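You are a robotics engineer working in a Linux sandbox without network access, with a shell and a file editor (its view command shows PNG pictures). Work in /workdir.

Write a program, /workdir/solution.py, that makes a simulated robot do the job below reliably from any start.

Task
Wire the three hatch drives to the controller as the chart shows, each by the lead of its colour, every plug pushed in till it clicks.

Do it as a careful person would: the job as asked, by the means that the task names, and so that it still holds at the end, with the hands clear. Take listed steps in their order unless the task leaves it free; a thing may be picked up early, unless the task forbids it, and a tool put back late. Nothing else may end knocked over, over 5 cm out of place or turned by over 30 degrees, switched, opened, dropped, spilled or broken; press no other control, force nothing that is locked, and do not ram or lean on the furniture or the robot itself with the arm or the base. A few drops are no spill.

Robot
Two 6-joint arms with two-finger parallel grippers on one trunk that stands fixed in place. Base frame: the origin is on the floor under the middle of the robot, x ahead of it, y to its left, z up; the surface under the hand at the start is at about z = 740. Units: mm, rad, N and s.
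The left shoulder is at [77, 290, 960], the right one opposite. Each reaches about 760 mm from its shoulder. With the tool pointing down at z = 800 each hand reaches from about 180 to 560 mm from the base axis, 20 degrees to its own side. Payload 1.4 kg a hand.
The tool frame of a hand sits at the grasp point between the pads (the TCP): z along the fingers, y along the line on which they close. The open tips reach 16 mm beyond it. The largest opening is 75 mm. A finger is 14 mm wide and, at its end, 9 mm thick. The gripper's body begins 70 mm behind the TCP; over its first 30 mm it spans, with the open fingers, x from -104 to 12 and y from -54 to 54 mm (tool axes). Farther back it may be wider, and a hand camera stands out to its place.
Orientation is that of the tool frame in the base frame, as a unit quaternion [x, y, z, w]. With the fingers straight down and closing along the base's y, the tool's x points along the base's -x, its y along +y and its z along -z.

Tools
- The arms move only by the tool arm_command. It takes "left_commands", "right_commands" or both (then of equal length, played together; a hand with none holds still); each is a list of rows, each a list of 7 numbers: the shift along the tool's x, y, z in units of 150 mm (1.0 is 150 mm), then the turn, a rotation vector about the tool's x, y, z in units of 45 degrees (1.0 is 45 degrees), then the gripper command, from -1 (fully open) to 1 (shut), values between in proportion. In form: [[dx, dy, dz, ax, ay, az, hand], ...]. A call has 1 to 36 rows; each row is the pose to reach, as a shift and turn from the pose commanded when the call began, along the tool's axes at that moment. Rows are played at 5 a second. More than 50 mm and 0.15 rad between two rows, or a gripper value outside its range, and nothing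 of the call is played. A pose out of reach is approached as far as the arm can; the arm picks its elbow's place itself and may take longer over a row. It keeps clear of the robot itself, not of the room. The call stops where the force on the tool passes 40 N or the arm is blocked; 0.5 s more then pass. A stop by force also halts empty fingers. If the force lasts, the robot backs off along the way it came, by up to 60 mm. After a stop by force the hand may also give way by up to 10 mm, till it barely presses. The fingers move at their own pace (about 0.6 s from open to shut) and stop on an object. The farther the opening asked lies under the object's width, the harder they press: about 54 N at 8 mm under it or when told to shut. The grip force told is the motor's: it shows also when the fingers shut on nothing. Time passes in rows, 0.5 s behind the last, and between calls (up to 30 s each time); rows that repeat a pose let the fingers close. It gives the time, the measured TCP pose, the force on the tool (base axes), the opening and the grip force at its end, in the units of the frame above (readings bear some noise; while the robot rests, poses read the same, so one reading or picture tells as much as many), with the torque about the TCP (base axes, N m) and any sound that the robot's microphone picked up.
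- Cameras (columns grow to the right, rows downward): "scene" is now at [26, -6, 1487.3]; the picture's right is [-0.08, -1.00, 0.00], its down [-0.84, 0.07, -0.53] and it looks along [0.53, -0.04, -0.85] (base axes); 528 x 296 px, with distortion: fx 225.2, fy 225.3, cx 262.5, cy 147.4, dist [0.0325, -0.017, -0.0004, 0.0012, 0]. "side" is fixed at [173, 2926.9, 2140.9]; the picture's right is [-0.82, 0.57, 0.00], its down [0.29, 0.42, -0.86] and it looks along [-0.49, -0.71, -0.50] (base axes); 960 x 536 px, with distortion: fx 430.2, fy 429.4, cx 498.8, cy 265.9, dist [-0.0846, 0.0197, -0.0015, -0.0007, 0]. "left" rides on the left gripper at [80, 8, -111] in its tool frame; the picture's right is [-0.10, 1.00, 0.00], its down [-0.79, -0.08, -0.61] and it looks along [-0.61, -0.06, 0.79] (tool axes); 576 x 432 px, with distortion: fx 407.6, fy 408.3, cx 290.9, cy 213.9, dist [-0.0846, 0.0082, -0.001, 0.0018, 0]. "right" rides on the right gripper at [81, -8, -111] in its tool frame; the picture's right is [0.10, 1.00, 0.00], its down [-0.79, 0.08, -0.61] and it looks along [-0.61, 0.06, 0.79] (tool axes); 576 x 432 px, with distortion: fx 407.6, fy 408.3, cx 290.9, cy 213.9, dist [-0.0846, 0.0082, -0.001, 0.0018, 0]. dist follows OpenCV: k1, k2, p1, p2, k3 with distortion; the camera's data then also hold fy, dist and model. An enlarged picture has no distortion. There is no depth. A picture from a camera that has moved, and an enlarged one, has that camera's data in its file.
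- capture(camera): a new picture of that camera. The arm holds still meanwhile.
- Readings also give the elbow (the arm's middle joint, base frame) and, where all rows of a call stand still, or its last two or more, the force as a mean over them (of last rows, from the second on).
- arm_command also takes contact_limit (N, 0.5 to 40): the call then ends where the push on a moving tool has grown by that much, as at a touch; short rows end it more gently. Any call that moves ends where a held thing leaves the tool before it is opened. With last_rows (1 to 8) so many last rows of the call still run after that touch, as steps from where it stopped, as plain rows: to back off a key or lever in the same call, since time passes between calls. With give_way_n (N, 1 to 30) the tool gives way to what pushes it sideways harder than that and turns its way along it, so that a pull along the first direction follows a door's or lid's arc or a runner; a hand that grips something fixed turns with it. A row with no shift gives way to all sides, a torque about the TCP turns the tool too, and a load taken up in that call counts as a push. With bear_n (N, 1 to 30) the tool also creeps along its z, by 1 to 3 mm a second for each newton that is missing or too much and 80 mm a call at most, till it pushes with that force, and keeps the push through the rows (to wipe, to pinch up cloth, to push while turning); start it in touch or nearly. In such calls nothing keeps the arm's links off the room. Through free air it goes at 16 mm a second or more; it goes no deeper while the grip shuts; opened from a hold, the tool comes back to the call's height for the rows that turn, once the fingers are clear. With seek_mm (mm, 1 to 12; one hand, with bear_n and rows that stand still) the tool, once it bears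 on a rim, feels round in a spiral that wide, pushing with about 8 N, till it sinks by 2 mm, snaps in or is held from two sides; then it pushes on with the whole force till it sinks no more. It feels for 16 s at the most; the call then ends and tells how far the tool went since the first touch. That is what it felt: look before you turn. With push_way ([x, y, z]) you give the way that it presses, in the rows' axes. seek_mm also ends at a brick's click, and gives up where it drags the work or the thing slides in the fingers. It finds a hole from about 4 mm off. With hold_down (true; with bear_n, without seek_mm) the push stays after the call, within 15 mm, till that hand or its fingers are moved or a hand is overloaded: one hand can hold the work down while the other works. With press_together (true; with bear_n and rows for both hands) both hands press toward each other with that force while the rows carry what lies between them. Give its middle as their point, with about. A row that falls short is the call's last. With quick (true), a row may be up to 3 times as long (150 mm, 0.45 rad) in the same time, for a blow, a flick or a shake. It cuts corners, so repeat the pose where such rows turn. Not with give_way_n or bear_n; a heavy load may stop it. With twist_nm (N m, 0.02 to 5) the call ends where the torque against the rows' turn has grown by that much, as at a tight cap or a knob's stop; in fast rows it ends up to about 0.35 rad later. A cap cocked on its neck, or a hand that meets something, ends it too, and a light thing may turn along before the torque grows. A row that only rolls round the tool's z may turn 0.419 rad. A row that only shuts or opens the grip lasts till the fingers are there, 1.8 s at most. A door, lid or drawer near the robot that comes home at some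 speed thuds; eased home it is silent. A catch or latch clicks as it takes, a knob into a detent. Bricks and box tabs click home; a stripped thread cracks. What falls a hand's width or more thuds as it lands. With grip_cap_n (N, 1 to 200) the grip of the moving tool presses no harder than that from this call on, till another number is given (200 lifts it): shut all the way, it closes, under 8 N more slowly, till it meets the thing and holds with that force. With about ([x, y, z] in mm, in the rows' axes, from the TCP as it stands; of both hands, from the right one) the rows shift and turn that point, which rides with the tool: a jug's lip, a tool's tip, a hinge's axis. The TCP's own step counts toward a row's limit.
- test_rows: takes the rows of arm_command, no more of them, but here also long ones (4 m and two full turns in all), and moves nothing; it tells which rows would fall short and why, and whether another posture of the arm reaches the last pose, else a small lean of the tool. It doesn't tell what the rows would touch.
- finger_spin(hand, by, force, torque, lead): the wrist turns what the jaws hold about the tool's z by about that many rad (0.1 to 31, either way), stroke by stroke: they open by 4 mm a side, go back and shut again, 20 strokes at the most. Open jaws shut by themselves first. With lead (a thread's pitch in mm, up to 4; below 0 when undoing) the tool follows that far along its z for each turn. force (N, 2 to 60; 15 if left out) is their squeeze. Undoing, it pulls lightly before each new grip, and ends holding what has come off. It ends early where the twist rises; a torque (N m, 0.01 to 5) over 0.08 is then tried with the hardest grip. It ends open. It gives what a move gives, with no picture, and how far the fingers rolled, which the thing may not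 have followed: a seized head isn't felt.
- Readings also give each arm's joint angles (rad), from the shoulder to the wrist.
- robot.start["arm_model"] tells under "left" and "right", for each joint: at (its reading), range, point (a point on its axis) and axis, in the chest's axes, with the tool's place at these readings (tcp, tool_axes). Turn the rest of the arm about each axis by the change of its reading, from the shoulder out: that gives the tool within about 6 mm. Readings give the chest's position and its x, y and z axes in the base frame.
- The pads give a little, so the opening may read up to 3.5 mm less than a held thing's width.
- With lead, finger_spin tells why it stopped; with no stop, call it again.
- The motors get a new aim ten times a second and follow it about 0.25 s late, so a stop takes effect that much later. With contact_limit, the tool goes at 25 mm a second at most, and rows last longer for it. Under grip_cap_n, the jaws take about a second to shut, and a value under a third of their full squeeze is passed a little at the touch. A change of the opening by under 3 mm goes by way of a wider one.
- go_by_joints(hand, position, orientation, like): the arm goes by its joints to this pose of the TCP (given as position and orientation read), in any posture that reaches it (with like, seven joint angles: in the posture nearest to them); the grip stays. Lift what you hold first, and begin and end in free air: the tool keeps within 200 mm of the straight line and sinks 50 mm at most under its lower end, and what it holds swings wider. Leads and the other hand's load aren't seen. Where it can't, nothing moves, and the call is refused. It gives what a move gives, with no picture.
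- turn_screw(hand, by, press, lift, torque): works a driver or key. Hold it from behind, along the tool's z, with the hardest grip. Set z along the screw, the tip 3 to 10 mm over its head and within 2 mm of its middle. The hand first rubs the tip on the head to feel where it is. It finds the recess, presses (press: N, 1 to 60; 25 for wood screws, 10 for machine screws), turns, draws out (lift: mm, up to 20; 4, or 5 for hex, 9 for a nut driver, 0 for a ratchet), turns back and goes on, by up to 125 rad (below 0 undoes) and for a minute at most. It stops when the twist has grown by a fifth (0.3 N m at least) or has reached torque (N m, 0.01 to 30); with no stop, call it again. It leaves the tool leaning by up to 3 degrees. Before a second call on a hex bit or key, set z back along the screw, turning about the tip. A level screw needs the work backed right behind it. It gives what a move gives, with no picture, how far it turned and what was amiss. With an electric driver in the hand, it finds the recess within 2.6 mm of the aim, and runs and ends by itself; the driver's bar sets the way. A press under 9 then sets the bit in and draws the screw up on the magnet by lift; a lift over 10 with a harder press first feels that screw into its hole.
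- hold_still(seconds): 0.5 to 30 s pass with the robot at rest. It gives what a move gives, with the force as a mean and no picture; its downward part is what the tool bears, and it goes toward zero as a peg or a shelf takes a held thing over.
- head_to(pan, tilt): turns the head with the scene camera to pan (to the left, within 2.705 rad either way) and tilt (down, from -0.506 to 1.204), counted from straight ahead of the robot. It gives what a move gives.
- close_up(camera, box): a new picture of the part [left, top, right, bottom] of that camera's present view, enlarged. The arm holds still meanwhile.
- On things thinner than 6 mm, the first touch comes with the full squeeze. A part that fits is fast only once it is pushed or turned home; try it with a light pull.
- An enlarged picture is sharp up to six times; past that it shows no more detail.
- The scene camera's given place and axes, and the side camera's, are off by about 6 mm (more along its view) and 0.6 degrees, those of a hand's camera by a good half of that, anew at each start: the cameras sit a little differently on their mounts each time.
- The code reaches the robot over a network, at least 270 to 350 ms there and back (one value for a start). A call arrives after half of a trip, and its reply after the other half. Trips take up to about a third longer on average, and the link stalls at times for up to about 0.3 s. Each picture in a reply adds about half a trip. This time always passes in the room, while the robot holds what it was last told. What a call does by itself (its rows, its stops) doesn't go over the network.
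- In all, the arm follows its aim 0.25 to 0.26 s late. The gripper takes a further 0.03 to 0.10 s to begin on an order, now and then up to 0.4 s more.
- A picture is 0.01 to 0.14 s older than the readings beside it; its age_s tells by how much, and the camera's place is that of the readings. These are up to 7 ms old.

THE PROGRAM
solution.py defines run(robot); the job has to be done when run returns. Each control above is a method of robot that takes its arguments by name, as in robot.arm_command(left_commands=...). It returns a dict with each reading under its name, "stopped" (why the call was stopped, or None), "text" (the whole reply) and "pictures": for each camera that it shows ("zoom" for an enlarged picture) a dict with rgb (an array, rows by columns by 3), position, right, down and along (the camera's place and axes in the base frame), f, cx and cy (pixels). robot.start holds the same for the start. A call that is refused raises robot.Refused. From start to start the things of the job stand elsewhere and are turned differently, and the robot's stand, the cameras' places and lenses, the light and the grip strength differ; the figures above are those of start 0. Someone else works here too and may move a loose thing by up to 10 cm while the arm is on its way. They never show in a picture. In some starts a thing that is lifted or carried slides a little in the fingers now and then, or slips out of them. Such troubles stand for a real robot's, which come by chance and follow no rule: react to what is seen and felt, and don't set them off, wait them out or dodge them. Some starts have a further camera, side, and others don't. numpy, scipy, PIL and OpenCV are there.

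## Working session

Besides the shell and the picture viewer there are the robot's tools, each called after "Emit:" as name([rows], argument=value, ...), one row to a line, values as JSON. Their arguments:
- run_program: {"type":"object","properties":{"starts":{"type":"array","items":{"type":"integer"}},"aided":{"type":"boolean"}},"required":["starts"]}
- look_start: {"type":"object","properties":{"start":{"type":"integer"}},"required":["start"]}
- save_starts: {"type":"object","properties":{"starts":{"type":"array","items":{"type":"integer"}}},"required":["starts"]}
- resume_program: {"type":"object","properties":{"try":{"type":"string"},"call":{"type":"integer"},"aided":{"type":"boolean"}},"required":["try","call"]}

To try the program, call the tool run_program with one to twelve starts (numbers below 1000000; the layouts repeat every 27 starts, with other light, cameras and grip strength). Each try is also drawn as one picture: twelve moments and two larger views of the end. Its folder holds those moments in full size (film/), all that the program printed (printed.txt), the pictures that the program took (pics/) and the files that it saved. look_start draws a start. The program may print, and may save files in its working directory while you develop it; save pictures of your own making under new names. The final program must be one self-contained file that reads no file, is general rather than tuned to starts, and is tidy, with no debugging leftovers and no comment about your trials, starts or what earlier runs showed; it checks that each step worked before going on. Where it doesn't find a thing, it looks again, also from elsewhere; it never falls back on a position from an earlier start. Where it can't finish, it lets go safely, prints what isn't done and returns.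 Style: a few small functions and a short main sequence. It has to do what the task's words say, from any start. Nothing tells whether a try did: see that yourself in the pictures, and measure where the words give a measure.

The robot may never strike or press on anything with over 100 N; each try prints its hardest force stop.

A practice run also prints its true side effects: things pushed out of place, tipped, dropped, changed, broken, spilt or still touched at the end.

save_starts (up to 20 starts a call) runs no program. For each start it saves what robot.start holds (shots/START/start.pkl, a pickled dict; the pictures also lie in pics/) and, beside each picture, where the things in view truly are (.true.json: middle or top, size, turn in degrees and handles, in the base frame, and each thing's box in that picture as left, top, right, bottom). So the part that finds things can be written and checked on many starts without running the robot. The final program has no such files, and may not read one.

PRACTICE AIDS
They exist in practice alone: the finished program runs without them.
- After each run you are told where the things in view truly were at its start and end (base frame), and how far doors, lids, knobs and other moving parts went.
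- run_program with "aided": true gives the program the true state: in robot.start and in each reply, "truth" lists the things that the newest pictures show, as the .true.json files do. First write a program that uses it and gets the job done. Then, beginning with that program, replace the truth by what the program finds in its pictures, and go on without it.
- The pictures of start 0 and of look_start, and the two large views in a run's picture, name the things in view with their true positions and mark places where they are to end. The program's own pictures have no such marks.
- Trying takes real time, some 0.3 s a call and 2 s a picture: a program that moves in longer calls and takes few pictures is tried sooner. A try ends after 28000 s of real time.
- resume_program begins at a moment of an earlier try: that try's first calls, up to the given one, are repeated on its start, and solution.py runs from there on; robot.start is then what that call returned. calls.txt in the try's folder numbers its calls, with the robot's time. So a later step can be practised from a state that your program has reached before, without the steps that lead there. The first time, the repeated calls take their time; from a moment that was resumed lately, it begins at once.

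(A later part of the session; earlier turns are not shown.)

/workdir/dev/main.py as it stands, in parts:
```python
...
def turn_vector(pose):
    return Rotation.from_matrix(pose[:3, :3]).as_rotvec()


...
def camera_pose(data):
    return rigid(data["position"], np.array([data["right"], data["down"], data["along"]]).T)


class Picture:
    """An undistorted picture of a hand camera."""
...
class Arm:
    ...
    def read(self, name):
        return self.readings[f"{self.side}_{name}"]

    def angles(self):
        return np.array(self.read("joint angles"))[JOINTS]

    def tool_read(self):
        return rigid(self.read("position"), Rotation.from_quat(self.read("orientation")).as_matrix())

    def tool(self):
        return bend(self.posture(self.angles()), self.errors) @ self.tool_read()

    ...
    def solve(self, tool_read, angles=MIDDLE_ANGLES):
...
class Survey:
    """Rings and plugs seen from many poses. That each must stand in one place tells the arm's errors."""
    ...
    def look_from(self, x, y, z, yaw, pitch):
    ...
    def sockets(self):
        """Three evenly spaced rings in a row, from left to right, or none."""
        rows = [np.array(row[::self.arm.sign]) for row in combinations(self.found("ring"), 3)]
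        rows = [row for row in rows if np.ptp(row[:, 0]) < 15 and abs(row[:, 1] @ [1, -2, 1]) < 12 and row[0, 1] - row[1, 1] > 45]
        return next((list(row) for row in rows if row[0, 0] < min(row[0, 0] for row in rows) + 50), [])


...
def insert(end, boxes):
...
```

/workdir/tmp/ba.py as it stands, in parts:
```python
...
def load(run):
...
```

```bash
cd /workdir; python3 - <<'E'
import pickle,numpy as np
np.set_printoptions(precision=2,suppress=True,linewidth=220,sign=' ',floatmode='fixed')
D=pickle.load(open('tmp/sysid.pkl','rb'))
for o in D['019_start0','right']:
    if 58<o['i']<130 or 200<o['i']<236: print(o['i'],'%2d'%o['n'],'dc',np.degrees(o['c1']-o['c0']),'dq',np.degrees(o['q1']-o['q0']),'lag',np.degrees(o['c1']-o['q1']),o['stop'] or '')
log=pickle.load(open('runs/019_start0/log.pkl','rb'))
print({k:v for k,v in log[88][2].items() if k not in('truth','pictures')})
E
```

```text
60 36 dc [  5.99  21.76 -26.13  24.69  28.99  91.82] dq [  6.26  20.44 -25.30  24.18  28.88  91.86] lag [ 0.20  0.65 -0.38  0.11  0.57  0.40] 
61  5 dc [ 1.32  2.13 -2.07  2.54  3.19 11.23] dq [ 1.15  2.01 -1.92  2.26  3.34 11.37] lag [ 0.38  0.76 -0.53  0.39  0.43  0.25] 
62  6 dc [ -0.55   5.50   6.97 -11.91  -0.51  -0.71] dq [ -0.17   5.09   6.59 -11.56   0.03  -0.30] lag [ 0.00  1.17 -0.15  0.04 -0.12 -0.16] 
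64  3 dc [-1.12  1.79  1.41 -2.54 -0.36  0.92] dq [-0.83  1.50  1.78 -3.04 -0.28  0.32] lag [-0.28  1.47 -0.52  0.53 -0.19  0.44] 
65  2 dc [-0.05  0.30 -1.00  0.90  0.59  0.16] dq [-0.15  0.84 -0.89  0.96  0.04  0.13] lag [-0.18  0.92 -0.63  0.47  0.36  0.48] 
66  2 dc [ 0.52 -1.67 -0.11 -0.79  0.06  0.04] dq [ 0.27 -0.10 -0.14 -0.31  0.02  0.19] lag [ 0.07 -0.64 -0.60 -0.01  0.41  0.33] 
67  2 dc [-0.46 -0.44  0.57  0.61  0.04 -0.71] dq [-0.23 -0.37 -0.03  0.33  0.00  0.01] lag [-0.17 -0.72  0.00  0.28  0.45 -0.39] 
68  4 dc [ 0.46  2.73  1.07 -2.94  0.04 -0.16] dq [ 0.25  1.23  0.58 -2.05  0.01 -0.16] lag [ 0.04  0.78  0.50 -0.61  0.49 -0.38] 
69  2 dc [-0.46  0.38  0.02 -0.25  0.04  0.07] dq [-0.23  0.20 -0.04 -0.25  0.03 -0.08] lag [-0.19  0.97  0.55 -0.62  0.49 -0.23] 
70  2 dc [ 0.32  0.18  0.05 -0.00  0.00  0.59] dq [ 0.11  0.02 -0.02  0.06  0.01  0.04] lag [ 0.02  1.13  0.63 -0.67  0.49  0.33] 
71  2 dc [-0.32  0.17  0.08 -0.06 -0.04  0.05] dq [-0.09 -0.04  0.10 -0.05 -0.03  0.16] lag [-0.21  1.34  0.61 -0.69  0.48  0.21] 
72  1 dc [ 0.00  0.00 -0.00  0.00  0.00  0.00] dq [ 0.04  0.16  0.02  0.92 -0.03  0.03] lag [-0.25  1.18  0.58 -1.60  0.51  0.18] 
73  8 dc [ 0.00 -9.64 -8.27 16.57 -0.02  0.01] dq [-0.13 -7.46 -7.04 14.64  0.06  0.18] lag [-0.12 -0.99 -0.65  0.32  0.43  0.01] 
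74  2 dc [ 0.01 -0.56 -1.13  1.72 -0.01  0.00] dq [ 0.02 -0.79 -0.71  1.31  0.05 -0.11] lag [-0.14 -0.76 -1.07  0.74  0.37  0.13] 
75 36 dc [  8.71 -14.27  26.14 -53.89 -16.01 -82.18] dq [  8.27 -14.23  24.75 -52.55 -15.18 -81.41] lag [ 0.30 -0.80  0.32 -0.60 -0.46 -0.65] 
76  3 dc [ 0.68 -0.54  1.64 -3.45 -0.78 -4.49] dq [ 0.72 -0.49  1.39 -3.16 -0.97 -4.78] lag [ 0.26 -0.85  0.57 -0.89 -0.27 -0.35] 
78 14 dc [ -0.55   4.24  21.39 -37.76   5.47  -4.57] dq [ -0.17   2.68  21.19 -37.19   4.72  -4.72] lag [-0.12  0.71  0.77 -1.46  0.48 -0.20] 
79  2 dc [ 0.44  0.44  0.20 -0.57  0.18  0.63] dq [ 0.28  0.45  0.80 -1.58  0.61  0.32] lag [ 0.05  0.69  0.17 -0.44  0.05  0.11] 
81  3 dc [-1.06  0.83 -1.53 -2.93 -0.46 -2.02] dq [-0.64  0.80 -0.53 -2.71 -0.13 -1.53] lag [-0.38  0.72 -0.83 -0.66 -0.28 -0.38] 
82  2 dc [-0.14  0.03 -0.36 -0.22  0.15 -0.10] dq [-0.18  0.03 -0.67 -0.08 -0.01 -0.34] lag [-0.34  0.72 -0.53 -0.80 -0.12 -0.14] 
83  2 dc [ 0.33  0.00  1.27 -0.14  0.21  0.66] dq [ 0.16  0.10  0.20 -0.34  0.20  0.44] lag [-0.17  0.62  0.55 -0.60 -0.11  0.08] 
84  2 dc [-0.18 -1.22  0.11  0.92 -0.36 -0.56] dq [-0.13 -0.04  0.32  0.37 -0.16 -0.28] lag [-0.23 -0.56  0.34 -0.05 -0.31 -0.20] 
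85  2 dc [ 0.03 -0.06 -1.02 -0.48 -0.01  0.56] dq [ 0.01 -0.01 -0.06 -0.25 -0.05  0.08] lag [-0.21 -0.61 -0.63 -0.28 -0.27  0.28] 
86  2 dc [-0.01 -0.04 -0.15  0.72  0.41 -0.03] dq [-0.04 -0.01 -0.13  0.14  0.02  0.08] lag [-0.18 -0.64 -0.65  0.29  0.12  0.16] 
88  2 dc [-0.05  1.33  1.52 -2.65  0.32 -0.62] dq [ 0.05  0.04  0.49 -1.78  0.14 -0.31] lag [-0.27  0.65  0.38 -0.57  0.30 -0.15] 
89  2 dc [-0.07  0.17  0.18 -0.21  0.01  0.56] dq [-0.06  0.12  0.14 -0.22  0.10  0.29] lag [-0.28  0.69  0.42 -0.56  0.22  0.12] 
90  7 dc [-0.80  1.41 -3.61  1.78 -1.20 -1.12] dq [-0.79  1.51 -2.68  0.82 -0.49 -0.78] lag [-0.29  0.60 -0.51  0.40 -0.50 -0.21] 
91  8 dc [ -2.78  -2.54  -5.09 -19.55   5.80   0.17] dq [-0.58 -0.04 -0.71 -1.45  0.38  0.13] lag [ -2.49  -1.90  -4.90 -17.70   4.92  -0.17] 
92  7 dc [ 2.59  1.86  4.90 17.71 -4.90  0.18] dq [ 0.33  0.04  0.40  0.22 -0.26 -0.16] lag [-0.23 -0.08 -0.40 -0.21  0.29  0.17] 
93  5 dc [ 2.80 -3.27  7.85 -2.02  1.27  1.70] dq [ 2.23 -2.49  7.03 -1.80  1.29  1.52] lag [ 0.34 -0.86  0.42 -0.43  0.27  0.35] 
94  2 dc [ 0.11 -0.30 -0.96 -0.07 -0.31  0.07] dq [ 0.24 -0.50 -0.24  0.37 -0.00  0.41] lag [ 0.21 -0.67 -0.30 -0.87 -0.04  0.01] 
95  2 dc [-0.57  1.31  0.96 -0.44 -0.14 -0.63] dq [-0.32  0.05  0.00 -0.50 -0.06 -0.28] lag [-0.04  0.59  0.66 -0.81 -0.12 -0.34] 
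96  2 dc [ 0.46  0.14  0.17  0.77  0.30 -0.06] dq [ 0.32  0.07  0.32 -0.09  0.01 -0.25] lag [ 0.10  0.67  0.51  0.06  0.17 -0.16] 
97  2 dc [-0.46  0.07 -1.11  0.45  0.09  0.62] dq [-0.18  0.25 -0.20  0.50  0.31  0.32] lag [-0.18  0.49 -0.40  0.01 -0.04  0.14] 
98  2 dc [ 0.45 -1.23  0.75 -0.72 -0.53 -0.56] dq [ 0.13 -0.04 -0.03 -0.03 -0.24 -0.17] lag [ 0.14 -0.70  0.38 -0.68 -0.34 -0.25] 
100  3 dc [-1.90  1.92 -4.40  2.96 -1.60 -0.38] dq [-1.50  0.38 -3.30  1.42 -1.52 -0.40] lag [-0.26  0.85 -0.72  0.86 -0.41 -0.24] 
101  2 dc [-0.02  0.42 -0.25  0.82 -0.08  0.43] dq [-0.05  0.63 -0.36  1.02 -0.16  0.06] lag [-0.23  0.64 -0.61  0.66 -0.33  0.13] 
102  2 dc [ 0.22 -1.33  1.07 -0.92  0.67 -0.18] dq [ 0.01 -0.06  0.00  0.10  0.11 -0.03] lag [-0.02 -0.62  0.46 -0.37  0.24 -0.03] 
103  2 dc [ 0.07 -0.14  0.13 -0.31 -0.26  0.02] dq [ 0.01 -0.00  0.06 -0.11 -0.13 -0.07] lag [ 0.03 -0.76  0.53 -0.56  0.11  0.06] 
104  2 dc [-0.01 -0.14  0.04 -0.19  0.30  0.29] dq [ 0.08 -0.16  0.27 -0.33  0.19  0.32] lag [-0.06 -0.75  0.30 -0.43  0.21  0.03] 
105  2 dc [-0.26  0.39 -1.00  0.86 -0.59 -0.56] dq [-0.11  0.03 -0.15  0.19 -0.12 -0.04] lag [-0.20 -0.39 -0.55  0.24 -0.26 -0.50] 
107  2 dc [-0.30  1.23 -1.09  1.08 -0.55 -0.39] dq [-0.15  0.11 -0.71  0.67 -0.30 -0.38] lag [-0.35  0.74 -0.93  0.66 -0.51 -0.50] 
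108  2 dc [-0.12  0.18 -0.38  0.30 -0.22 -0.01] dq [-0.15  0.25 -0.36  0.02 -0.21 -0.08] lag [-0.32  0.67 -0.96  0.93 -0.52 -0.43] 
109  7 dc [-0.74  1.32 -2.71  1.34 -0.59 -0.48] dq [-0.74  1.18 -2.63  1.20 -0.69 -0.61] lag [-0.33  0.80 -1.03  1.06 -0.42 -0.30] 
110  8 dc [ -2.74  -2.52  -4.64 -20.62   6.25   0.31] dq [-0.18  0.00 -0.67  1.35  0.22 -0.01] lag [ -2.88  -1.72  -4.99 -20.91   5.60   0.02] True
111  5 dc [ 2.46 -3.19  7.85 -4.95  1.71  1.89] dq [ 1.94 -2.00  7.30 -7.03  2.15  1.71] lag [ 0.52 -1.19  0.55  2.08 -0.45  0.17] 
112  2 dc [ 0.29 -0.63  0.07  2.44 -0.74 -0.56] dq [ 0.24 -0.57  0.24  0.90 -0.05  0.01] lag [ 0.57 -1.25  0.38  3.61 -1.13 -0.40] 
113  2 dc [ 0.05 -0.06 -1.03  1.53 -0.69 -0.12] dq [ 0.20 -0.22  0.05  1.51 -0.36 -0.21] lag [ 0.42 -1.09 -0.70  3.63 -1.47 -0.31] 
114  2 dc [-0.61  1.28 -0.22  0.02 -0.33  0.65] dq [-0.24  0.08 -0.39  0.38 -0.51  0.39] lag [ 0.04  0.11 -0.54  3.27 -1.29 -0.05] 
116  3 dc [-0.93  1.73 -2.55 -0.87  0.90 -1.42] dq [-0.79  1.28 -2.78  0.02 -0.03 -1.12] lag [-0.10  0.55 -0.30  2.37 -0.35 -0.36] 
117  2 dc [ 0.46 -0.19  1.02 -0.89  0.94 -0.08] dq [ 0.19  0.03 -0.05 -0.61  0.65  0.12] lag [ 0.17  0.33  0.77  2.09 -0.06 -0.56] 
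118  2 dc [-0.46 -0.61  0.29  0.44 -0.54 -0.20] dq [-0.15 -0.07  0.57 -0.23 -0.06 -0.19] lag [-0.14 -0.22  0.48  2.76 -0.54 -0.57] 
119  2 dc [ 0.46  0.41 -1.25  0.67 -0.25 -0.01] dq [ 0.20  0.07 -0.67  0.77  0.00 -0.27] lag [ 0.13  0.12 -0.10  2.66 -0.79 -0.31] 
120  2 dc [-0.46 -0.58  0.96 -0.82 -0.25  0.82] dq [-0.20 -0.03  0.24 -0.43 -0.10  0.56] lag [-0.14 -0.43  0.62  2.27 -0.94 -0.06] 
121  2 dc [ 0.46 -0.05  0.14  0.33 -0.15 -0.53] dq [ 0.03 -0.03  0.11  0.33 -0.17 -0.18] lag [ 0.29 -0.46  0.66  2.27 -0.92 -0.40] 
123  3 dc [-1.02 -0.06 -2.88  3.45 -0.53  1.74] dq [-0.47  0.04 -1.62  2.56 -0.37  1.33] lag [-0.25 -0.56 -0.61  3.16 -1.07  0.01] 
124  2 dc [-0.08 -0.06 -0.30  0.89 -0.15 -0.44] dq [-0.19 -0.02 -0.14  0.66 -0.22  0.03] lag [-0.15 -0.60 -0.77  3.38 -1.00 -0.46] 
125  2 dc [ 0.49 -0.04 -0.16  0.22  0.66 -0.18] dq [ 0.08  0.05 -0.31  0.63  0.05 -0.12] lag [ 0.25 -0.70 -0.62  2.98 -0.39 -0.52] 
126  2 dc [ 0.02 -0.10  1.11 -1.12  0.26 -0.06] dq [-0.01 -0.04  0.09 -0.10  0.02 -0.28] lag [ 0.28 -0.76  0.40  1.95 -0.15 -0.30] 
127  2 dc [ 0.03 -0.05  0.14 -1.03  0.05  0.78] dq [ 0.08 -0.05  0.04 -0.96  0.40  0.45] lag [ 0.23 -0.76  0.49  1.88 -0.50  0.03] 
128  2 dc [-0.48 -0.01  0.01  0.66 -0.39 -0.54] dq [-0.23 -0.00  0.09 -0.03 -0.15 -0.27] lag [-0.03 -0.77  0.42  2.57 -0.74 -0.24] 
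129  6 dc [-0.80  2.52 -3.67  1.73 -0.81 -0.56] dq [-0.66  1.07 -2.33  0.72 -0.20 -0.30] lag [-0.17  0.68 -0.93  3.58 -1.35 -0.50] 
202 23 dc [  8.75   3.56   9.41 -22.33  34.53  48.46] dq [  7.97   3.15   7.45 -20.52  33.98  47.88] lag [ 0.47  1.69 -0.88  1.89  0.10 -0.60] 
203  7 dc [  0.32   8.65   6.77 -14.89  -0.30   0.24] dq [  0.46   9.44   5.65 -14.71   0.04   0.42] lag [ 0.34  0.91  0.24  1.71 -0.25 -0.78] 
204  2 dc [-0.60 -1.90  0.40  0.54 -0.13 -0.39] dq [-0.23 -0.49  0.61  0.23  0.05 -0.00] lag [-0.04 -0.51  0.03  2.02 -0.43 -1.17] 
205  2 dc [ 0.36 -0.34 -0.96  0.31 -0.13 -0.39] dq [ 0.13 -0.37 -0.05 -0.13 -0.15 -0.53] lag [ 0.19 -0.48 -0.88  2.46 -0.41 -1.03] 
207  3 dc [-0.75  4.71 -2.21 -1.26  1.08  2.06] dq [-0.42  3.30 -2.45 -0.59  0.62  1.68] lag [-0.13  0.93 -0.64  1.79  0.05 -0.65] 
208  2 dc [ 0.46  0.37  1.20  0.05 -0.47 -0.18] dq [ 0.23  0.54 -0.04 -0.06  0.06  0.09] lag [ 0.11  0.76  0.59  1.90 -0.48 -0.92] 
209  2 dc [-0.46 -1.29  0.28  0.11 -0.19 -0.27] dq [-0.21 -0.00  0.28  0.25 -0.12 -0.05] lag [-0.15 -0.53  0.59  1.75 -0.54 -1.13] 
210  2 dc [ 0.46 -0.20 -0.05 -0.86 -0.06 -0.22] dq [ 0.23 -0.20  0.39 -0.58 -0.09 -0.15] lag [ 0.08 -0.53  0.15  1.47 -0.51 -1.20] 
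211  2 dc [-0.46  0.54 -1.02  0.44  0.38 -0.06] dq [-0.18  0.14 -0.25  0.23  0.23 -0.14] lag [-0.20 -0.14 -0.62  1.68 -0.36 -1.12] 
212  4 dc [ 0.25  2.88  1.19 -3.20 -0.20  0.63] dq [ 0.00  1.86  0.14 -2.73 -0.13  0.32] lag [ 0.05  0.89  0.43  1.22 -0.43 -0.81] 
213  2 dc [ 0.11  0.33  0.14  0.26 -0.07 -0.25] dq [ 0.10  0.40  0.02 -0.31  0.11  0.00] lag [ 0.06  0.83  0.55  1.78 -0.61 -1.06] 
214  2 dc [-0.37 -1.18  0.08  0.56 -0.18 -0.25] dq [-0.11 -0.09  0.09 -0.08 -0.04 -0.13] lag [-0.19 -0.27  0.54  2.43 -0.75 -1.18] 
215  2 dc [ 0.34  0.42 -0.32  0.65 -0.14 -0.12] dq [ 0.13  0.08 -0.18  0.29  0.01 -0.08] lag [ 0.02  0.07  0.39  2.78 -0.90 -1.21] 
216  2 dc [-0.34 -0.62  0.25  0.36 -0.15 -0.03] dq [-0.19 -0.35  0.51 -0.17 -0.17 -0.21] lag [-0.13 -0.19  0.13  3.31 -0.88 -1.04] 
217  2 dc [ 0.46  1.06 -0.96  0.53  0.23  0.73] dq [ 0.26  0.05  0.00  0.12  0.09  0.30] lag [ 0.08  0.81 -0.83  3.72 -0.74 -0.61] 
218  1 dc [ 0.00  0.00 -0.00  0.00  0.00 -0.00] dq [ 0.02 -0.00 -0.32  1.16  0.19 -0.00] lag [ 0.05  0.81 -0.51  2.56 -0.93 -0.61] 
219  8 dc [  0.00 -13.56  -5.80  18.26   0.02  -0.00] dq [ -0.15 -13.22  -4.05  17.51  -0.44  -0.04] lag [ 0.21  0.48 -2.26  3.31 -0.47 -0.57] 
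220 15 dc [  8.36   2.81  -2.90 -17.19 -15.56 -32.67] dq [  8.06   1.67  -3.02 -16.56 -14.74 -32.79] lag [ 0.51  1.62 -2.14  2.68 -1.28 -0.45] 
222  9 dc [ -3.05   8.59   7.95 -17.59  -1.85  -3.48] dq [ -2.56   9.18   5.48 -16.72  -2.12  -3.09] lag [ 0.01  1.02  0.33  1.81 -1.01 -0.84] 
223  2 dc [-0.16 -1.71  1.66 -0.87  0.86 -0.39] dq [-0.11 -0.03  2.07 -1.18  0.35 -0.81] lag [-0.04 -0.66 -0.08  2.12 -0.50 -0.42] 
224  2 dc [ 0.35 -0.57 -0.96  1.03 -0.08  0.98] dq [ 0.05 -0.66 -0.08  0.11 -0.20  0.25] lag [ 0.26 -0.57 -0.96  3.04 -0.38  0.31] 
226  4 dc [-1.66  2.78 -4.88  3.92 -0.72 -1.46] dq [-1.40  0.83 -4.63  3.90 -0.32 -0.53] lag [ 0.00  1.38 -1.21  3.05 -0.78 -0.62] 
227  2 dc [ 0.43  0.83 -0.25  0.01 -0.40 -0.37] dq [ 0.14  0.94 -0.43  0.26 -0.23 -0.37] lag [ 0.29  1.27 -1.04  2.80 -0.96 -0.62] 
228  2 dc [ 0.06 -1.23  1.14 -0.97 -0.18  0.00] dq [ 0.18 -0.02  0.30 -0.64  0.11 -0.05] lag [ 0.18  0.07 -0.20  2.48 -1.25 -0.57] 
230  2 dc [-0.28  0.86 -0.86  0.09 -0.18 -0.09] dq [-0.19  0.07 -0.15  0.20 -0.29 -0.06] lag [ 0.09  0.86 -0.92  2.37 -1.13 -0.60] 
231  2 dc [ 0.30  0.30 -0.44 -0.83  0.71 -0.03] dq [ 0.20 -0.01 -0.46 -0.23  0.30 -0.03] lag [ 0.18  1.17 -0.90  1.77 -0.72 -0.59] 
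232  2 dc [-0.40  0.31  0.33  0.12 -0.18  0.02] dq [-0.26  0.18 -0.01 -0.33 -0.09 -0.14] lag [ 0.05  1.30 -0.55  2.22 -0.81 -0.44] 
233  2 dc [ 0.40  0.13  0.53  0.45 -0.09  0.70] dq [ 0.14  0.18  0.09  0.22 -0.09  0.26] lag [ 0.31  1.24 -0.12  2.45 -0.81  0.00] 
234  2 dc [ 0.08 -1.14 -0.43  0.23 -0.00 -0.40] dq [ 0.08 -0.06  0.00  0.25  0.06 -0.03] lag [ 0.31  0.16 -0.55  2.43 -0.87 -0.37] 
235  7 dc [-1.16  1.98 -3.03  1.14 -0.49 -0.67] dq [-0.76  0.85 -2.20  0.15 -0.22 -0.30] lag [-0.09  1.30 -1.38  3.42 -1.15 -0.74] 
{'stopped': None, 'text': "time_s: 209.4\nleft_position: [287.5, 385.2, 978.4]\nleft_orientation: [-0.005, 1.0, 0.017, 0.026]\nleft_force: [0.2, 0.1, 0.4]\nleft_ft_torque: [0.04, 0.04, 0.01]\nleft_grip_width: 74.8\nleft_gripper_force: 0.1\nleft_joint angles: [-0.295, -0.005, 0.0, 1.829, 1.258, 1.588, -0.286]\nleft_elbow: [79.6, 305.7, 1221.2]\nright_position: [503.6, -100.3, 793.6]\nright_orientation: [0.007, 0.899, 0.008, 0.438]\nright_force: [0.4, 1.6, 0.9]\nright_ft_torque: [-0.03, 0.07, 0.01]\nright_grip_width: 13.5\nright_gripper_force: 53.7\nright_joint angles: [0.525, 0.63, 0.0, 2.054, -0.382, 1.97, 0.363]\nright_elbow: [210.4, -215.1, 1174.0]\nright joints allow a turn about the tool's z of: [1.745, -2.443]\nchest position: [-0.1, -0.0, 960.2]\nchest axes: [[1.0, 0.0, 0.0], [0.0, 1.0, 0.0], [0.0, 0.0, 1.0]]\nhead pan, tilt: [-0.084, 1.007]", 'time_s': 209.4, 'left_position': [287.5, 385.2, 978.4], 'left_orientation': [-0.005, 1.0, 0.017, 0.026], 'left_force': [0.2, 0.1, 0.4], 'left_ft_torque': [0.04, 0.04, 0.01], 'left_grip_width': 74.8, 'left_gripper_force': 0.1, 'left_joint angles': [-0.295, -0.005, 0.0, 1.829, 1.258, 1.588, -0.286], 'left_elbow': [79.6, 305.7, 1221.2], 'right_position': [503.6, -100.3, 793.6], 'right_orientation': [0.007, 0.899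, 0.008, 0.438], 'right_force': [0.4, 1.6, 0.9], 'right_ft_torque': [-0.03, 0.07, 0.01], 'right_grip_width': 13.5, 'right_gripper_force': 53.7, 'right_joint angles': [0.525, 0.63, 0.0, 2.054, -0.382, 1.97, 0.363], 'right_elbow': [210.4, -215.1, 1174.0], "right joints allow a turn about the tool's z of": [1.745, -2.443], 'chest position': [-0.1, -0.0, 960.2], 'chest axes': [[1.0, 0.0, 0.0], [0.0, 1.0, 0.0], [0.0, 0.0, 1.0]], 'head pan, tilt': [-0.084, 1.007]}
```

```bash
cd /workdir; cat > tmp/drift.py <<'E'
import sys,pickle; sys.path.insert(0,'dev')
from main import *
np.set_printoptions(precision=2,suppress=True,linewidth=220,sign=' ',floatmode='fixed')
class R: pass
log=pickle.load(open('runs/019_start0/log.pkl','rb'))[:330]; rob=R(); rob.start=log[0][2]
A={s:Arm(rob,s) for s in('left','right')}
print([ (k,v) for k,v in log[77][2].items() if k!='truth'])
for i,(n,k,r) in enumerate(log):
    if n=='arm_command':
        for a in A.values(): a.readings.update(r)
    if n in('capture','close_up'):
        a=A[k['camera']]; p=list(r['pictures'].values())[0]
        T=camera_pose(p)@inv(a.mount); T0=a.tool_read()
        print(i,a.side,len(log[i-1][1].get(a.side+'_commands',[])),T[:3,3]-T0[:3,3],np.degrees(turn_vector(T@inv(T0))), 'dq',np.degrees(a.solve(T,a.angles())-a.solve(T0,a.angles())),'q-q',np.degrees(a.solve(T0,a.angles())-a.angles()))
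E
python3 tmp/drift.py | cut -c1-900
```

```text
[('stopped', None), ('text', '3.28 times; it has an f, cx and cy of its own'), ('3.28 times; it has an f, cx and cy of its own', ''), ('pictures', {'zoom': {'position': array([356.00, -87.90, 899.70]), 'right': array([-0.06,  1.00, -0.06]), 'down': array([ 0.30,  0.07,  0.95]), 'along': array([ 0.95,  0.04, -0.31]), 'f': 1338.2, 'cx': 363.6, 'cy': 439.9, 'age_s': 0.013}})]
3 left 13 [-0.07  0.29 -0.25] [-0.00  0.05  0.04] dq [-0.07  0.01  0.05 -0.02 -0.01 -0.03] q-q [ 0.05 -0.03  0.02 -0.06  0.07  0.04]
5 left 14 [ 0.20  0.22  0.06] [-0.02  0.03 -0.01] dq [-0.09  0.05 -0.05  0.01 -0.06 -0.08] q-q [ 0.07  0.03 -0.04 -0.14  0.10  0.12]
7 left 16 [ 0.56  0.38 -0.16] [-0.05 -0.03  0.08] dq [-0.21  0.06  0.05 -0.17 -0.13 -0.06] q-q [ 0.00 -0.00  0.03  0.04  0.03  0.06]
9 left 29 [-0.13  0.33  0.16] [ 0.09  0.01  0.04] dq [-0.02 -0.03 -0.01  0.03  0.09  0.01] q-q [-0.02  0.04  0.04 -0.08 -0.07 -0.01]
11 left 17 [ 0.66 -0.22  0.06] [-0.00  0.06  0.04] dq [-0.03  0.18 -0.23  0.10 -0.02  0.03] q-q [ 0.01  0.02  0.09 -0.11  0.06  0.07]
13 left 22 [ 0.43  0.20  0.07] [ 0.04 -0.01  0.09] dq [ 0.02  0.08 -0.08 -0.02  0.10  0.06] q-q [-0.06  0.06  0.01  0.03 -0.10 -0.10]
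16 left 3 [-0.44  0.38  0.15] [ 0.00  0.06  0.13] dq [-0.06 -0.05  0.02  0.12 -0.01  0.08] q-q [-0.03  0.03  0.02 -0.09 -0.00 -0.09]
18 left 31 [ 0.27  0.17  0.02] [ 0.05 -0.01  0.02] dq [-0.03  0.05 -0.06  0.03  0.04 -0.01] q-q [-0.03  0.05  0.02 -0.08 -0.07  0.00]
21 right 12 [ 0.17 -0.22 -0.24] [-0.12 -0.00  0.05] dq [ 0.03  0.05  0.01 -0.03  0.12 -0.02] q-q [ 0.03 -0.01  0.06  0.04 -0.13 -0.09]
23 right 15 [ 0.01 -0.24 -0.31] [-0.06  0.08 -0.05] dq [-0.02  0.07  0.01  0.02  0.05  0.01] q-q [ 0.08 -0.01  0.11 -0.10  0.06 -0.02]
25 right 16 [-0.25  0.40 -0.20] [-0.04  0.02  0.05] dq [ 0.19  0.00  0.02  0.03  0.12  0.08] q-q [ 0.00  0.05  0.04 -0.06  0.04 -0.03]
27 right 29 [ 0.07  0.16 -0.19] [-0.01  0.04  0.03] dq [ 0.05  0.05 -0.00 -0.01  0.02  0.02] q-q [ 0.07  0.03  0.04  0.05  0.01  0.02]
29 right 17 [-0.31  0.04 -0.05] [-0.07  0.06  0.03] dq [ 0.05  0.02 -0.02  0.09  0.04  0.01] q-q [-0.02  0.02  0.11 -0.11 -0.00 -0.05]
31 right 22 [-0.29  0.07 -0.38] [-0.16  0.08 -0.04] dq [ 0.12  0.01  0.06 -0.01  0.23  0.04] q-q [-0.07 -0.01 -0.04  0.01 -0.16 -0.08]
34 right 4 [ 0.20  0.43 -0.23] [-0.00  0.18  0.10] dq [ 0.05  0.23 -0.19  0.12 -0.04 -0.05] q-q [ 0.01 -0.05  0.09 -0.01  0.00  0.09]
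36 right 31 [ 0.21  0.51 -0.10] [ 0.08 -0.00  0.08] dq [ 0.05  0.06 -0.06 -0.03 -0.07 -0.04] q-q [-0.04  0.01  0.01 -0.04  0.03  0.00]
39 right 24 [-0.20 -0.16 -0.84] [-0.07  0.06 -0.02] dq [ 0.01 -0.00  0.16 -0.08  0.06 -0.01] q-q [ 0.08  0.05 -0.05 -0.05  0.06 -0.02]
41 right 19 [ 0.04  0.21 -0.53] [-0.03  0.00  0.03] dq [ 0.04  0.06  0.03 -0.08  0.03  0.00] q-q [-0.03  0.01 -0.06  0.11  0.07  0.02]
44 right 2 [ 0.06 -0.13 -0.16] [-0.02 -0.01  0.01] dq [-0.01  0.01  0.03 -0.04  0.01 -0.03] q-q [ 0.01  0.11 -0.08  0.06  0.01 -0.01]
47 right 2 [-0.33 -0.02 -0.04] [-0.08  0.07 -0.06] dq [ 0.03  0.01 -0.01  0.09  0.07  0.08] q-q [-0.03  0.01 -0.01 -0.07 -0.03 -0.07]
50 right 2 [-0.00  0.15 -0.23] [-0.13  0.01  0.02] dq [ 0.07  0.06 -0.04  0.02  0.13  0.03] q-q [-0.09  0.09  0.03 -0.02 -0.08 -0.01]
53 right 2 [-0.02 -0.41  0.23] [-0.03  0.13  0.03] dq [-0.05  0.09 -0.20  0.24 -0.02 -0.08] q-q [-0.03 -0.01  0.20 -0.16  0.09  0.04]
56 right 2 [-0.05  0.01  0.23] [-0.14  0.05 -0.01] dq [ 0.05  0.06 -0.15  0.17  0.13  0.04] q-q [ 0.03 -0.03  0.07 -0.10 -0.00  0.00]
59 right 7 [-0.00 -0.17 -0.12] [-0.03  0.03  0.03] dq [-0.01  0.03 -0.01  0.02  0.02 -0.05] q-q [-0.01 -0.01  0.05 -0.01  0.05 -0.05]
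63 right 6 [-0.21  0.52 -0.81] [ 0.01  0.21  0.04] dq [ 0.04  0.25 -0.26  0.20 -0.09 -0.02] q-q [ 0.00  0.04 -0.01 -0.03 -0.01  0.04]
77 right 3 [-0.32 -0.09 -0.29] [-0.03  0.12 -0.02] dq [-0.00  0.04 -0.04  0.13 -0.02  0.04] q-q [ 0.00  0.03  0.03 -0.08  0.04  0.02]
80 right 2 [-0.22 -0.11 -0.56] [-0.09  0.08 -0.05] dq [ 0.03  0.08 -0.05  0.09  0.08  0.03] q-q [ 0.05  0.07  0.01 -0.01 -0.02  0.04]
87 right 2 [-0.09 -0.17 -0.42] [-0.04  0.06 -0.09] dq [ 0.01  0.06 -0.04  0.07  0.08  0.07] q-q [ 0.03  0.02 -0.05 -0.07  0.02 -0.02]
99 right 2 [-0.03  0.13 -0.39] [-0.11  0.05 -0.01] dq [ 0.05  0.09 -0.11  0.12  0.09 -0.01] q-q [-0.05 -0.00 -0.10 -0.02 -0.02  0.02]
106 right 2 [-0.21 -0.16 -0.52] [-0.15 -0.01 -0.03] dq [ 0.05  0.08  0.02 -0.05  0.15 -0.05] q-q [-0.00  0.01 -0.07  0.10 -0.16  0.05]
115 right 2 [-0.13 -0.40 -0.66] [-0.06  0.14  0.02] dq [-0.05  0.07 -0.04  0.10 -0.07 -0.04] q-q [ 0.00  0.04 -0.05 -0.09  0.09 -0.04]
122 right 2 [-0.65  0.97 -0.53] [-0.12 -0.02  0.17] dq [ 0.17  0.08  0.04 -0.12  0.08 -0.09] q-q [ 0.02  0.05 -0.10  0.16 -0.02  0.10]
135 right 2 [-0.16  0.15 -0.40] [-0.05  0.05  0.04] dq [ 0.03  0.06 -0.03  0.03  0.01 -0.02] q-q [-0.03  0.06 -0.10  0.03  0.07 -0.04]
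142 right 2 [-0.42  0.27 -0.54] [-0.06  0.15  0.04] dq [ 0.05  0.06 -0.08  0.19 -0.02  0.02] q-q [ 0.04  0.07  0.08 -0.12  0.08 -0.04]
155 right 2 [-0.11 -0.10 -0.31] [-0.07  0.04  0.02] dq [ 0.01  0.04 -0.01  0.03  0.02 -0.04] q-q [ 0.01  0.11 -0.04  0.02  0.07  0.03]
158 right 2 [-0.20 -0.11 -0.38] [-0.02  0.05  0.06] dq [-0.01  0.03  0.04 -0.03 -0.06 -0.05] q-q [ 0.03  0.09 -0.08  0.11  0.10  0.04]
173 right 2 [ 0.00  0.01 -0.72] [-0.12  0.03  0.01] dq [ 0.03  0.15 -0.07 -0.02  0.07 -0.05] q-q [ 0.02  0.05 -0.08  0.04 -0.03  0.07]
180 right 2 [-0.17 -0.22 -0.43] [-0.08  0.12  0.07] dq [-0.03  0.03 -0.03  0.12 -0.07 -0.08] q-q [ 0.00  0.08  0.03 -0.11  0.15  0.03]
182 right 2 [-0.44  0.00 -0.82] [-0.14  0.02 -0.04] dq [ 0.08  0.11  0.03 -0.05  0.16 -0.00] q-q [-0.00  0.06 -0.06  0.03 -0.04  0.03]
201 right 30 [-0.33  0.04 -0.07] [-0.07  0.08 -0.05] dq [ 0.04  0.02 -0.02  0.09  0.06  0.08] q-q [-0.05  0.01 -0.03 -0.13 -0.01 -0.07]
206 right 2 [-0.40  0.07 -0.15] [-0.13  0.14 -0.08] dq [ 0.06  0.09 -0.17  0.34  0.10  0.14] q-q [-0.03  0.04 -0.00 -0.24 -0.06 -0.04]
221 right 15 [-0.22  0.01 -0.46] [-0.12  0.09 -0.02] dq [ 0.04  0.09 -0.09  0.14  0.07  0.02] q-q [-0.06  0.01  0.06 -0.16 -0.01 -0.02]
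225 right 2 [ 0.00  0.02 -0.37] [-0.09 -0.04 -0.13] dq [ 0.06  0.09 -0.04 -0.00  0.19  0.10] q-q [-0.10 -0.04 -0.09  0.03 -0.21 -0.17]
229 right 2 [-0.20  0.02 -0.16] [-0.03  0.13 -0.05] dq [ 0.01  0.04 -0.11  0.22  0.01  0.08] q-q [ 0.03  0.05  0.08 -0.11  0.04 -0.09]
240 right 2 [-0.07 -0.02 -0.51] [-0.07  0.00  0.02] dq [ 0.02  0.08  0.01 -0.06  0.04 -0.04] q-q [-0.01  0.12 -0.17  0.21  0.03  0.09]
242 right 3 [ 0.03 -0.13 -0.06] [-0.10  0.02 -0.04] dq [ 0.02  0.04 -0.08  0.11  0.10  0.00] q-q [ 0.07 -0.01  0.05 -0.00  0.01  0.05]
254 right 2 [ 0.06  0.31 -0.25] [-0.04  0.10  0.02] dq [ 0.03  0.10 -0.18  0.19 -0.01  0.02] q-q [ 0.06  0.03  0.02 -0.16  0.06  0.04]
261 right 2 [-0.46 -0.23 -0.31] [-0.08  0.09  0.01] dq [ 0.01 -0.00  0.04  0.08  0.01 -0.02] q-q [ 0.06  0.05 -0.07 -0.04  0.08  0.05]
268 right 2 [-0.11 -0.22 -0.45] [-0.09  0.05 -0.01] dq [ 0.00  0.07 -0.03  0.04  0.05 -0.03] q-q [-0.01  0.04 -0.06  0.03 -0.02  0.03]
271 right 2 [-0.05  0.07 -0.27] [-0.08  0.04 -0.03] dq [ 0.04  0.07 -0.08  0.10  0.08  0.03] q-q [-0.05  0.02 -0.09 -0.04 -0.06 -0.07]
286 right 2 [-0.22  0.10 -0.26] [-0.03  0.02  0.03] dq [ 0.03  0.02  0.02 -0.02  0.01 -0.01] q-q [ 0.02  0.12 -0.08  0.11  0.06  0.02]
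293 right 2 [ 0.04  0.11 -0.12] [-0.09  0.08 -0.13] dq [ 0.05  0.09 -0.20  0.26  0.14  0.12] q-q [-0.05  0.07  0.05 -0.15 -0.06 -0.09]
305 right 2 [-0.10  0.14 -0.32] [-0.08  0.07  0.04] dq [ 0.03  0.08 -0.09  0.11  0.03 -0.03] q-q [ 0.04  0.07 -0.10 -0.03  0.01  0.01]
308 right 2 [-0.15 -0.00 -0.37] [-0.05  0.02 -0.11] dq [ 0.04  0.06 -0.03  0.05  0.12  0.10] q-q [-0.02  0.13 -0.08  0.02 -0.03 -0.11]
323 right 2 [-0.35 -0.22 -0.42] [-0.06  0.12  0.06] dq [-0.01  0.03  0.01  0.08 -0.05 -0.05] q-q [ 0.03  0.13 -0.03 -0.01  0.11  0.07]
```

```bash
cd /workdir; python3 - <<'E'
import pickle,numpy as np,cv2
np.set_printoptions(precision=1,suppress=True,linewidth=220)
ims=[]
for run in (13,14,15,16,17):
    log=pickle.load(open(f'runs/0{run}_start0/log.pkl','rb'))
    for i,(n,k,r) in enumerate(log):
        if n=='close_up':
            p=r['pictures']['zoom']; print(run,i,k,p['position'],p['f'])
            im=cv2.resize(p['rgb'][...,::-1],(288,216)); cv2.putText(im,f'{run}/{i}',(3,14),0,.5,(0,255,255),1); ims.append(im)
ims+=[ims[0]*0]*(-len(ims)%6)
cv2.imwrite('tmp/m.png',np.vstack([np.hstack(ims[i:i+6]) for i in range(0,len(ims),6)]))
E
```

```text
13 16 {'camera': 'left', 'box': [200, 0, 364, 122]} [438.8 234.2 866.5] 1392.2
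13 19 {'camera': 'left', 'box': [197, 56, 374, 189]} [433.2 237.3 822.7] 1305.0
13 27 {'camera': 'left', 'box': [196, 104, 377, 240]} [431.6 234.6 801.4] 1284.4
13 29 {'camera': 'left', 'box': [200, 106, 382, 243]} [432.7 234.2 800.9] 1277.6
13 31 {'camera': 'left', 'box': [200, 109, 381, 245]} [432.6 234.2 799.9] 1285.0
13 33 {'camera': 'left', 'box': [199, 113, 381, 250]} [430.1 234.  862.9] 1278.9
13 40 {'camera': 'left', 'box': [207, 139, 389, 276]} [332.5  85.8 829.9] 1281.3
13 44 {'camera': 'left', 'box': [198, 131, 390, 274]} [352.3  86.2 831.2] 1213.4
13 47 {'camera': 'left', 'box': [192, 117, 391, 266]} [366.2  85.6 832.1] 1169.0
13 49 {'camera': 'left', 'box': [200, 100, 400, 250]} [370.5  88.6 834. ] 1160.8
13 51 {'camera': 'left', 'box': [200, 100, 400, 250]} [370.6  88.6 834. ] 1160.8
13 53 {'camera': 'left', 'box': [200, 100, 400, 250]} [370.4  88.7 834.3] 1160.8
13 55 {'camera': 'left', 'box': [200, 100, 400, 250]} [374.3  89.1 835.8] 1160.8
13 57 {'camera': 'left', 'box': [200, 100, 400, 250]} [375.8  89.5 836.2] 1160.8
13 59 {'camera': 'left', 'box': [200, 100, 400, 250]} [377.1  89.2 837.4] 1160.8
13 61 {'camera': 'left', 'box': [200, 100, 400, 250]} [377.8  89.5 837.9] 1160.8
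13 63 {'camera': 'left', 'box': [200, 100, 400, 250]} [379.1  89.9 838.9] 1160.8
13 65 {'camera': 'left', 'box': [200, 100, 400, 250]} [380.   90.2 840.4] 1160.8
13 67 {'camera': 'left', 'box': [200, 100, 400, 250]} [380.5  90.4 841.4] 1160.8
13 69 {'camera': 'left', 'box': [200, 100, 400, 250]} [381.2  90.6 843. ] 1160.8
13 71 {'camera': 'left', 'box': [200, 100, 400, 250]} [382.9  91.8 844.1] 1160.8
13 73 {'camera': 'left', 'box': [200, 100, 400, 250]} [383.9  92.1 845.2] 1160.8
13 75 {'camera': 'left', 'box': [200, 100, 400, 250]} [384.7  91.9 846.9] 1160.8
13 77 {'camera': 'left', 'box': [200, 100, 400, 250]} [385.5  92.  847.6] 1160.8
13 79 {'camera': 'left', 'box': [200, 100, 400, 250]} [385.6  92.  847.8] 1160.8
13 81 {'camera': 'left', 'box': [200, 100, 400, 250]} [385.2  92.1 846.4] 1160.8
13 83 {'camera': 'left', 'box': [200, 100, 400, 250]} [384.5  92.1 845. ] 1160.8
13 85 {'camera': 'left', 'box': [200, 100, 400, 250]} [383.5  92.2 843.3] 1160.8
13 87 {'camera': 'left', 'box': [200, 100, 400, 250]} [382.3  91.9 841.3] 1160.8
13 89 {'camera': 'left', 'box': [200, 100, 400, 250]} [381.7  91.3 839.6] 1160.8
13 91 {'camera': 'left', 'box': [200, 100, 400, 250]} [380.4  89.6 837.8] 1160.8
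13 93 {'camera': 'left', 'box': [200, 100, 400, 250]} [379.1  88.8 836.1] 1160.8
14 2 {'camera': 'left', 'box': [200, 100, 400, 250]} [386.8  93.2 849.9] 1160.8
14 4 {'camera': 'left', 'box': [200, 100, 400, 250]} [388.4  93.7 851.6] 1160.8
14 6 {'camera': 'left', 'box': [200, 100, 400, 250]} [389.7  94.1 851.1] 1160.8
14 8 {'camera': 'left', 'box': [200, 100, 400, 250]} [391.4  94.9 850.9] 1160.8
14 10 {'camera': 'left', 'box': [200, 100, 400, 250]} [393.7  95.4 852.2] 1160.8
14 12 {'camera': 'left', 'box': [200, 100, 400, 250]} [395.1  95.1 854.3] 1160.8
14 14 {'camera': 'left', 'box': [200, 100, 400, 250]} [396.5  93.  856.5] 1160.8
14 16 {'camera': 'left', 'box': [200, 100, 400, 250]} [397.5  93.2 859.2] 1160.8
14 18 {'camera': 'left', 'box': [200, 100, 400, 250]} [398.7  93.3 861.6] 1160.8
14 20 {'camera': 'left', 'box': [200, 100, 400, 250]} [399.9  93.5 864.4] 1160.8
14 22 {'camera': 'left', 'box': [200, 100, 400, 250]} [401.   93.3 867.2] 1160.8
14 24 {'camera': 'left', 'box': [200, 100, 400, 250]} [399.5  95.2 864.5] 1160.8
14 26 {'camera': 'left', 'box': [200, 100, 400, 250]} [396.9  96.3 855.6] 1160.8
14 28 {'camera': 'left', 'box': [200, 100, 400, 250]} [394.   95.9 850.1] 1160.8
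14 30 {'camera': 'left', 'box': [200, 100, 400, 250]} [391.   94.5 844. ] 1160.8
14 32 {'camera': 'left', 'box': [200, 100, 400, 250]} [388.1  93.3 838.5] 1160.8
14 34 {'camera': 'left', 'box': [200, 100, 400, 250]} [385.3  91.9 832.7] 1160.8
14 36 {'camera': 'left', 'box': [200, 100, 400, 250]} [382.   88.9 827.2] 1160.8
14 38 {'camera': 'left', 'box': [200, 100, 400, 250]} [379.3  87.1 822.1] 1160.8
14 40 {'camera': 'left', 'box': [200, 100, 400, 250]} [360.9  87.6 827.9] 1160.8
15 2 {'camera': 'left', 'box': [200, 100, 400, 250]} [375.1  88.6 836.2] 1160.8
15 4 {'camera': 'left', 'box': [200, 100, 400, 250]} [377.5  89.9 837.4] 1160.8
15 6 {'camera': 'left', 'box': [200, 100, 400, 250]} [378.9  89.9 837.5] 1160.8
15 8 {'camera': 'left', 'box': [200, 100, 400, 250]} [380.9  89.8 837.7] 1160.8
15 10 {'camera': 'left', 'box': [200, 100, 400, 250]} [382.5  90.2 838.8] 1160.8
15 12 {'camera': 'left', 'box': [200, 100, 400, 250]} [383.8  90.5 839.5] 1160.8
15 14 {'camera': 'left', 'box': [200, 100, 400, 250]} [384.8  89.5 838.4] 1160.8
15 16 {'camera': 'left', 'box': [200, 100, 400, 250]} [385.3  89.4 838.5] 1160.8
15 18 {'camera': 'left', 'box': [200, 100, 400, 250]} [386.   89.7 838.7] 1160.8
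15 20 {'camera': 'left', 'box': [200, 100, 400, 250]} [387.2  89.5 839.1] 1160.8
15 22 {'camera': 'left', 'box': [200, 100, 400, 250]} [388.3  89.3 840. ] 1160.8
15 24 {'camera': 'left', 'box': [200, 100, 400, 250]} [383.2  87.8 837.1] 1160.8
15 26 {'camera': 'left', 'box': [200, 100, 400, 250]} [322.5 112.6 842. ] 1160.8
15 28 {'camera': 'left', 'box': [200, 100, 400, 250]} [318.7 113.6 842.5] 1160.8
15 30 {'camera': 'left', 'box': [200, 100, 400, 250]} [306.5 118.4 848.1] 1160.8
15 32 {'camera': 'left', 'box': [200, 100, 400, 250]} [309.2 117.6 848.2] 1160.8
16 2 {'camera': 'left', 'box': [200, 100, 400, 250]} [374.4  88.7 836.3] 1160.8
16 4 {'camera': 'left', 'box': [200, 100, 400, 250]} [379.   89.9 836.8] 1160.8
16 6 {'camera': 'left', 'box': [200, 100, 400, 250]} [382.5  89.9 838.3] 1160.8
16 8 {'camera': 'left', 'box': [200, 100, 400, 250]} [383.4  90.3 838.8] 1160.8
16 10 {'camera': 'left', 'box': [200, 100, 400, 250]} [384.7  88.7 837.9] 1160.8
16 12 {'camera': 'left', 'box': [200, 100, 400, 250]} [384.7  88.5 837.4] 1160.8
16 14 {'camera': 'left', 'box': [200, 100, 400, 250]} [384.4  89.  836.6] 1160.8
16 16 {'camera': 'left', 'box': [200, 100, 400, 250]} [384.2  88.5 836.5] 1160.8
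16 18 {'camera': 'left', 'box': [200, 100, 400, 250]} [387.   90.2 836.4] 1160.8
16 20 {'camera': 'left', 'box': [200, 100, 400, 250]} [384.5  89.1 835.7] 1160.8
16 22 {'camera': 'left', 'box': [200, 100, 400, 250]} [384.2  89.2 835.3] 1160.8
16 24 {'camera': 'left', 'box': [200, 100, 400, 250]} [384.1  89.1 835. ] 1160.8
16 26 {'camera': 'left', 'box': [200, 100, 400, 250]} [383.1  88.4 835. ] 1160.8
16 28 {'camera': 'left', 'box': [200, 100, 400, 250]} [382.3  87.8 834.8] 1160.8
16 30 {'camera': 'left', 'box': [200, 100, 400, 250]} [381.6  87.1 835.1] 1160.8
16 32 {'camera': 'left', 'box': [200, 100, 400, 250]} [380.2  87.4 834.9] 1160.8
16 34 {'camera': 'left', 'box': [200, 100, 400, 250]} [379.7  87.1 834.8] 1160.8
17 3 {'camera': 'left', 'box': [200, 100, 400, 250]} [371.5  91.  834.4] 1160.8
17 5 {'camera': 'left', 'box': [200, 100, 400, 250]} [377.   90.1 835.7] 1160.8
17 7 {'camera': 'left', 'box': [200, 100, 400, 250]} [380.   90.8 836.4] 1160.8
17 12 {'camera': 'left', 'box': [200, 100, 400, 250]} [371.4  91.4 835.2] 1160.8
17 14 {'camera': 'left', 'box': [200, 100, 400, 250]} [377.   91.4 836.8] 1160.8
17 16 {'camera': 'left', 'box': [200, 100, 400, 250]} [380.3  91.6 837.1] 1160.8
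17 21 {'camera': 'left', 'box': [200, 100, 400, 250]} [370.3  94.4 833.9] 1160.8
17 23 {'camera': 'left', 'box': [200, 100, 400, 250]} [376.1  93.9 836.6] 1160.8
17 25 {'camera': 'left', 'box': [200, 100, 400, 250]} [378.   94.5 838.5] 1160.8
17 30 {'camera': 'left', 'box': [200, 100, 400, 250]} [372.1  88.1 835.5] 1160.8
17 32 {'camera': 'left', 'box': [200, 100, 400, 250]} [377.   88.5 837.1] 1160.8
17 34 {'camera': 'left', 'box': [200, 100, 400, 250]} [380.6  88.5 837.5] 1160.8
17 39 {'camera': 'left', 'box': [200, 100, 400, 250]} [376.5  85.3 834.1] 1160.8
17 41 {'camera': 'left', 'box': [200, 100, 400, 250]} [378.9  87.2 836.4] 1160.8
17 43 {'camera': 'left', 'box': [200, 100, 400, 250]} [380.5  88.3 837.3] 1160.8
17 48 {'camera': 'left', 'box': [200, 100, 400, 250]} [376.5  88.  833.7] 1160.8
17 50 {'camera': 'left', 'box': [200, 100, 400, 250]} [378.3  88.9 835.8] 1160.8
17 52 {'camera': 'left', 'box': [200, 100, 400, 250]} [380.4  89.9 837.4] 1160.8
17 57 {'camera': 'left', 'box': [200, 100, 400, 250]} [372.   89.3 837.3] 1160.8
17 59 {'camera': 'left', 'box': [200, 100, 400, 250]} [377.1  89.6 838. ] 1160.8
17 61 {'camera': 'left', 'box': [200, 100, 400, 250]} [380.4  89.9 838.7] 1160.8
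17 66 {'camera': 'left', 'box': [200, 100, 400, 250]} [371.9  88.9 832.8] 1160.8
17 68 {'camera': 'left', 'box': [200, 100, 400, 250]} [376.2  88.3 834.4] 1160.8
17 70 {'camera': 'left', 'box': [200, 100, 400, 250]} [378.2  89.4 836.3] 1160.8
17 75 {'camera': 'left', 'box': [200, 100, 400, 250]} [371.6  89.7 830.8] 1160.8
17 77 {'camera': 'left', 'box': [200, 100, 400, 250]} [376.4  88.5 832.4] 1160.8
17 79 {'camera': 'left', 'box': [200, 100, 400, 250]} [378.1  89.2 834. ] 1160.8
17 84 {'camera': 'left', 'box': [200, 100, 400, 250]} [372.1  89.9 829.3] 1160.8
17 86 {'camera': 'left', 'box': [200, 100, 400, 250]} [376.2  89.4 830.7] 1160.8
17 88 {'camera': 'left', 'box': [200, 100, 400, 250]} [378.4  89.9 833.1] 1160.8
```

View /workdir/tmp/m.png

```text
read_image /workdir/tmp/m.png failed: ret.returncode=1, ret.stderr=b'convert: the picture is 1728x4320 pixels; each side may be at most 4096\n'
```

View /workdir/runs/019_start0/dbg1.jpg

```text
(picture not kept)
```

```bash
cd /workdir; cat > tmp/t6.py <<'E'
import sys,pickle; sys.path.insert(0,'dev')
from main import *
import main,dbg
class R: pass
log=pickle.load(open('runs/013_start0/log.pkl','rb')); rob=R(); rob.start=log[0][2]
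a=Arm(rob,'left'); sv=Survey(a); a.travel=lambda *k:None; Z=[]
def walk(log,run):
  for i,(n,k,r) in enumerate(log):
    if 'left_position' in r: a.readings.update(r)
    if n=='capture' and k['camera']=='left' and run==13 and i<15:
        a.look=lambda:Picture(r['pictures']['left'],a); sv.look_from(0,0,0,0,0)
    if n=='close_up': Z.append((run,i,Picture(r['pictures']['zoom'],a),r.get('truth'),a.tool(),a.read('grip_width')))
walk(log,13)
for run in(15,17): walk(pickle.load(open(f'runs/0{run}_start0/log.pkl','rb')),run)
print(np.array(sv.sockets()),len(sv.pictures))
pickle.dump((Z,sv.sockets()),open('tmp/z.pkl','wb'))
sel=[z for z in Z if z[:2] in[(13,16),(13,19),(13,27),(13,40),(13,44),(13,47),(15,26),(15,28),(15,30),(15,32),(17,3),(17,75)]]
ims=[cv2.resize(z[2].rgb[...,::-1],(432,324)) for z in sel]
cv2.imwrite('tmp/m.png',np.vstack([np.hstack(ims[i:i+4]) for i in range(0,12,4)]))
print([t for t in sel[4][3] if 'plug' in t['name'] or 'drive' in t['name']][:4])
E
python3 tmp/t6.py
```

```text
[[544.8 380.8 782. ]
 [545.4 234.1 782. ]
 [546.6  86.5 782. ]] 6
[{'name': 'red plug', 'centre': [362.0, 249.0, 747.0], 'size': [15.0, 15.0, 52.0], 'yaw': 169.0, 'tilt': 90, 'foot_top_z': [740.0, 755.0]}, {'name': 'red plug', 'centre': [316.0, -357.0, 747.0], 'size': [15.0, 15.0, 52.0], 'yaw': -157.0, 'tilt': 90, 'foot_top_z': [740.0, 755.0]}, {'name': 'yellow plug', 'centre': [377.0, 387.0, 747.0], 'size': [15.0, 15.0, 52.0], 'yaw': 22.0, 'tilt': 90, 'foot_top_z': [740.0, 755.0]}, {'name': 'yellow plug', 'centre': [519.0, -198.0, 747.0], 'size': [15.0, 15.0, 52.0], 'yaw': -106.0, 'tilt': 90, 'foot_top_z': [740.0, 755.0]}]
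```

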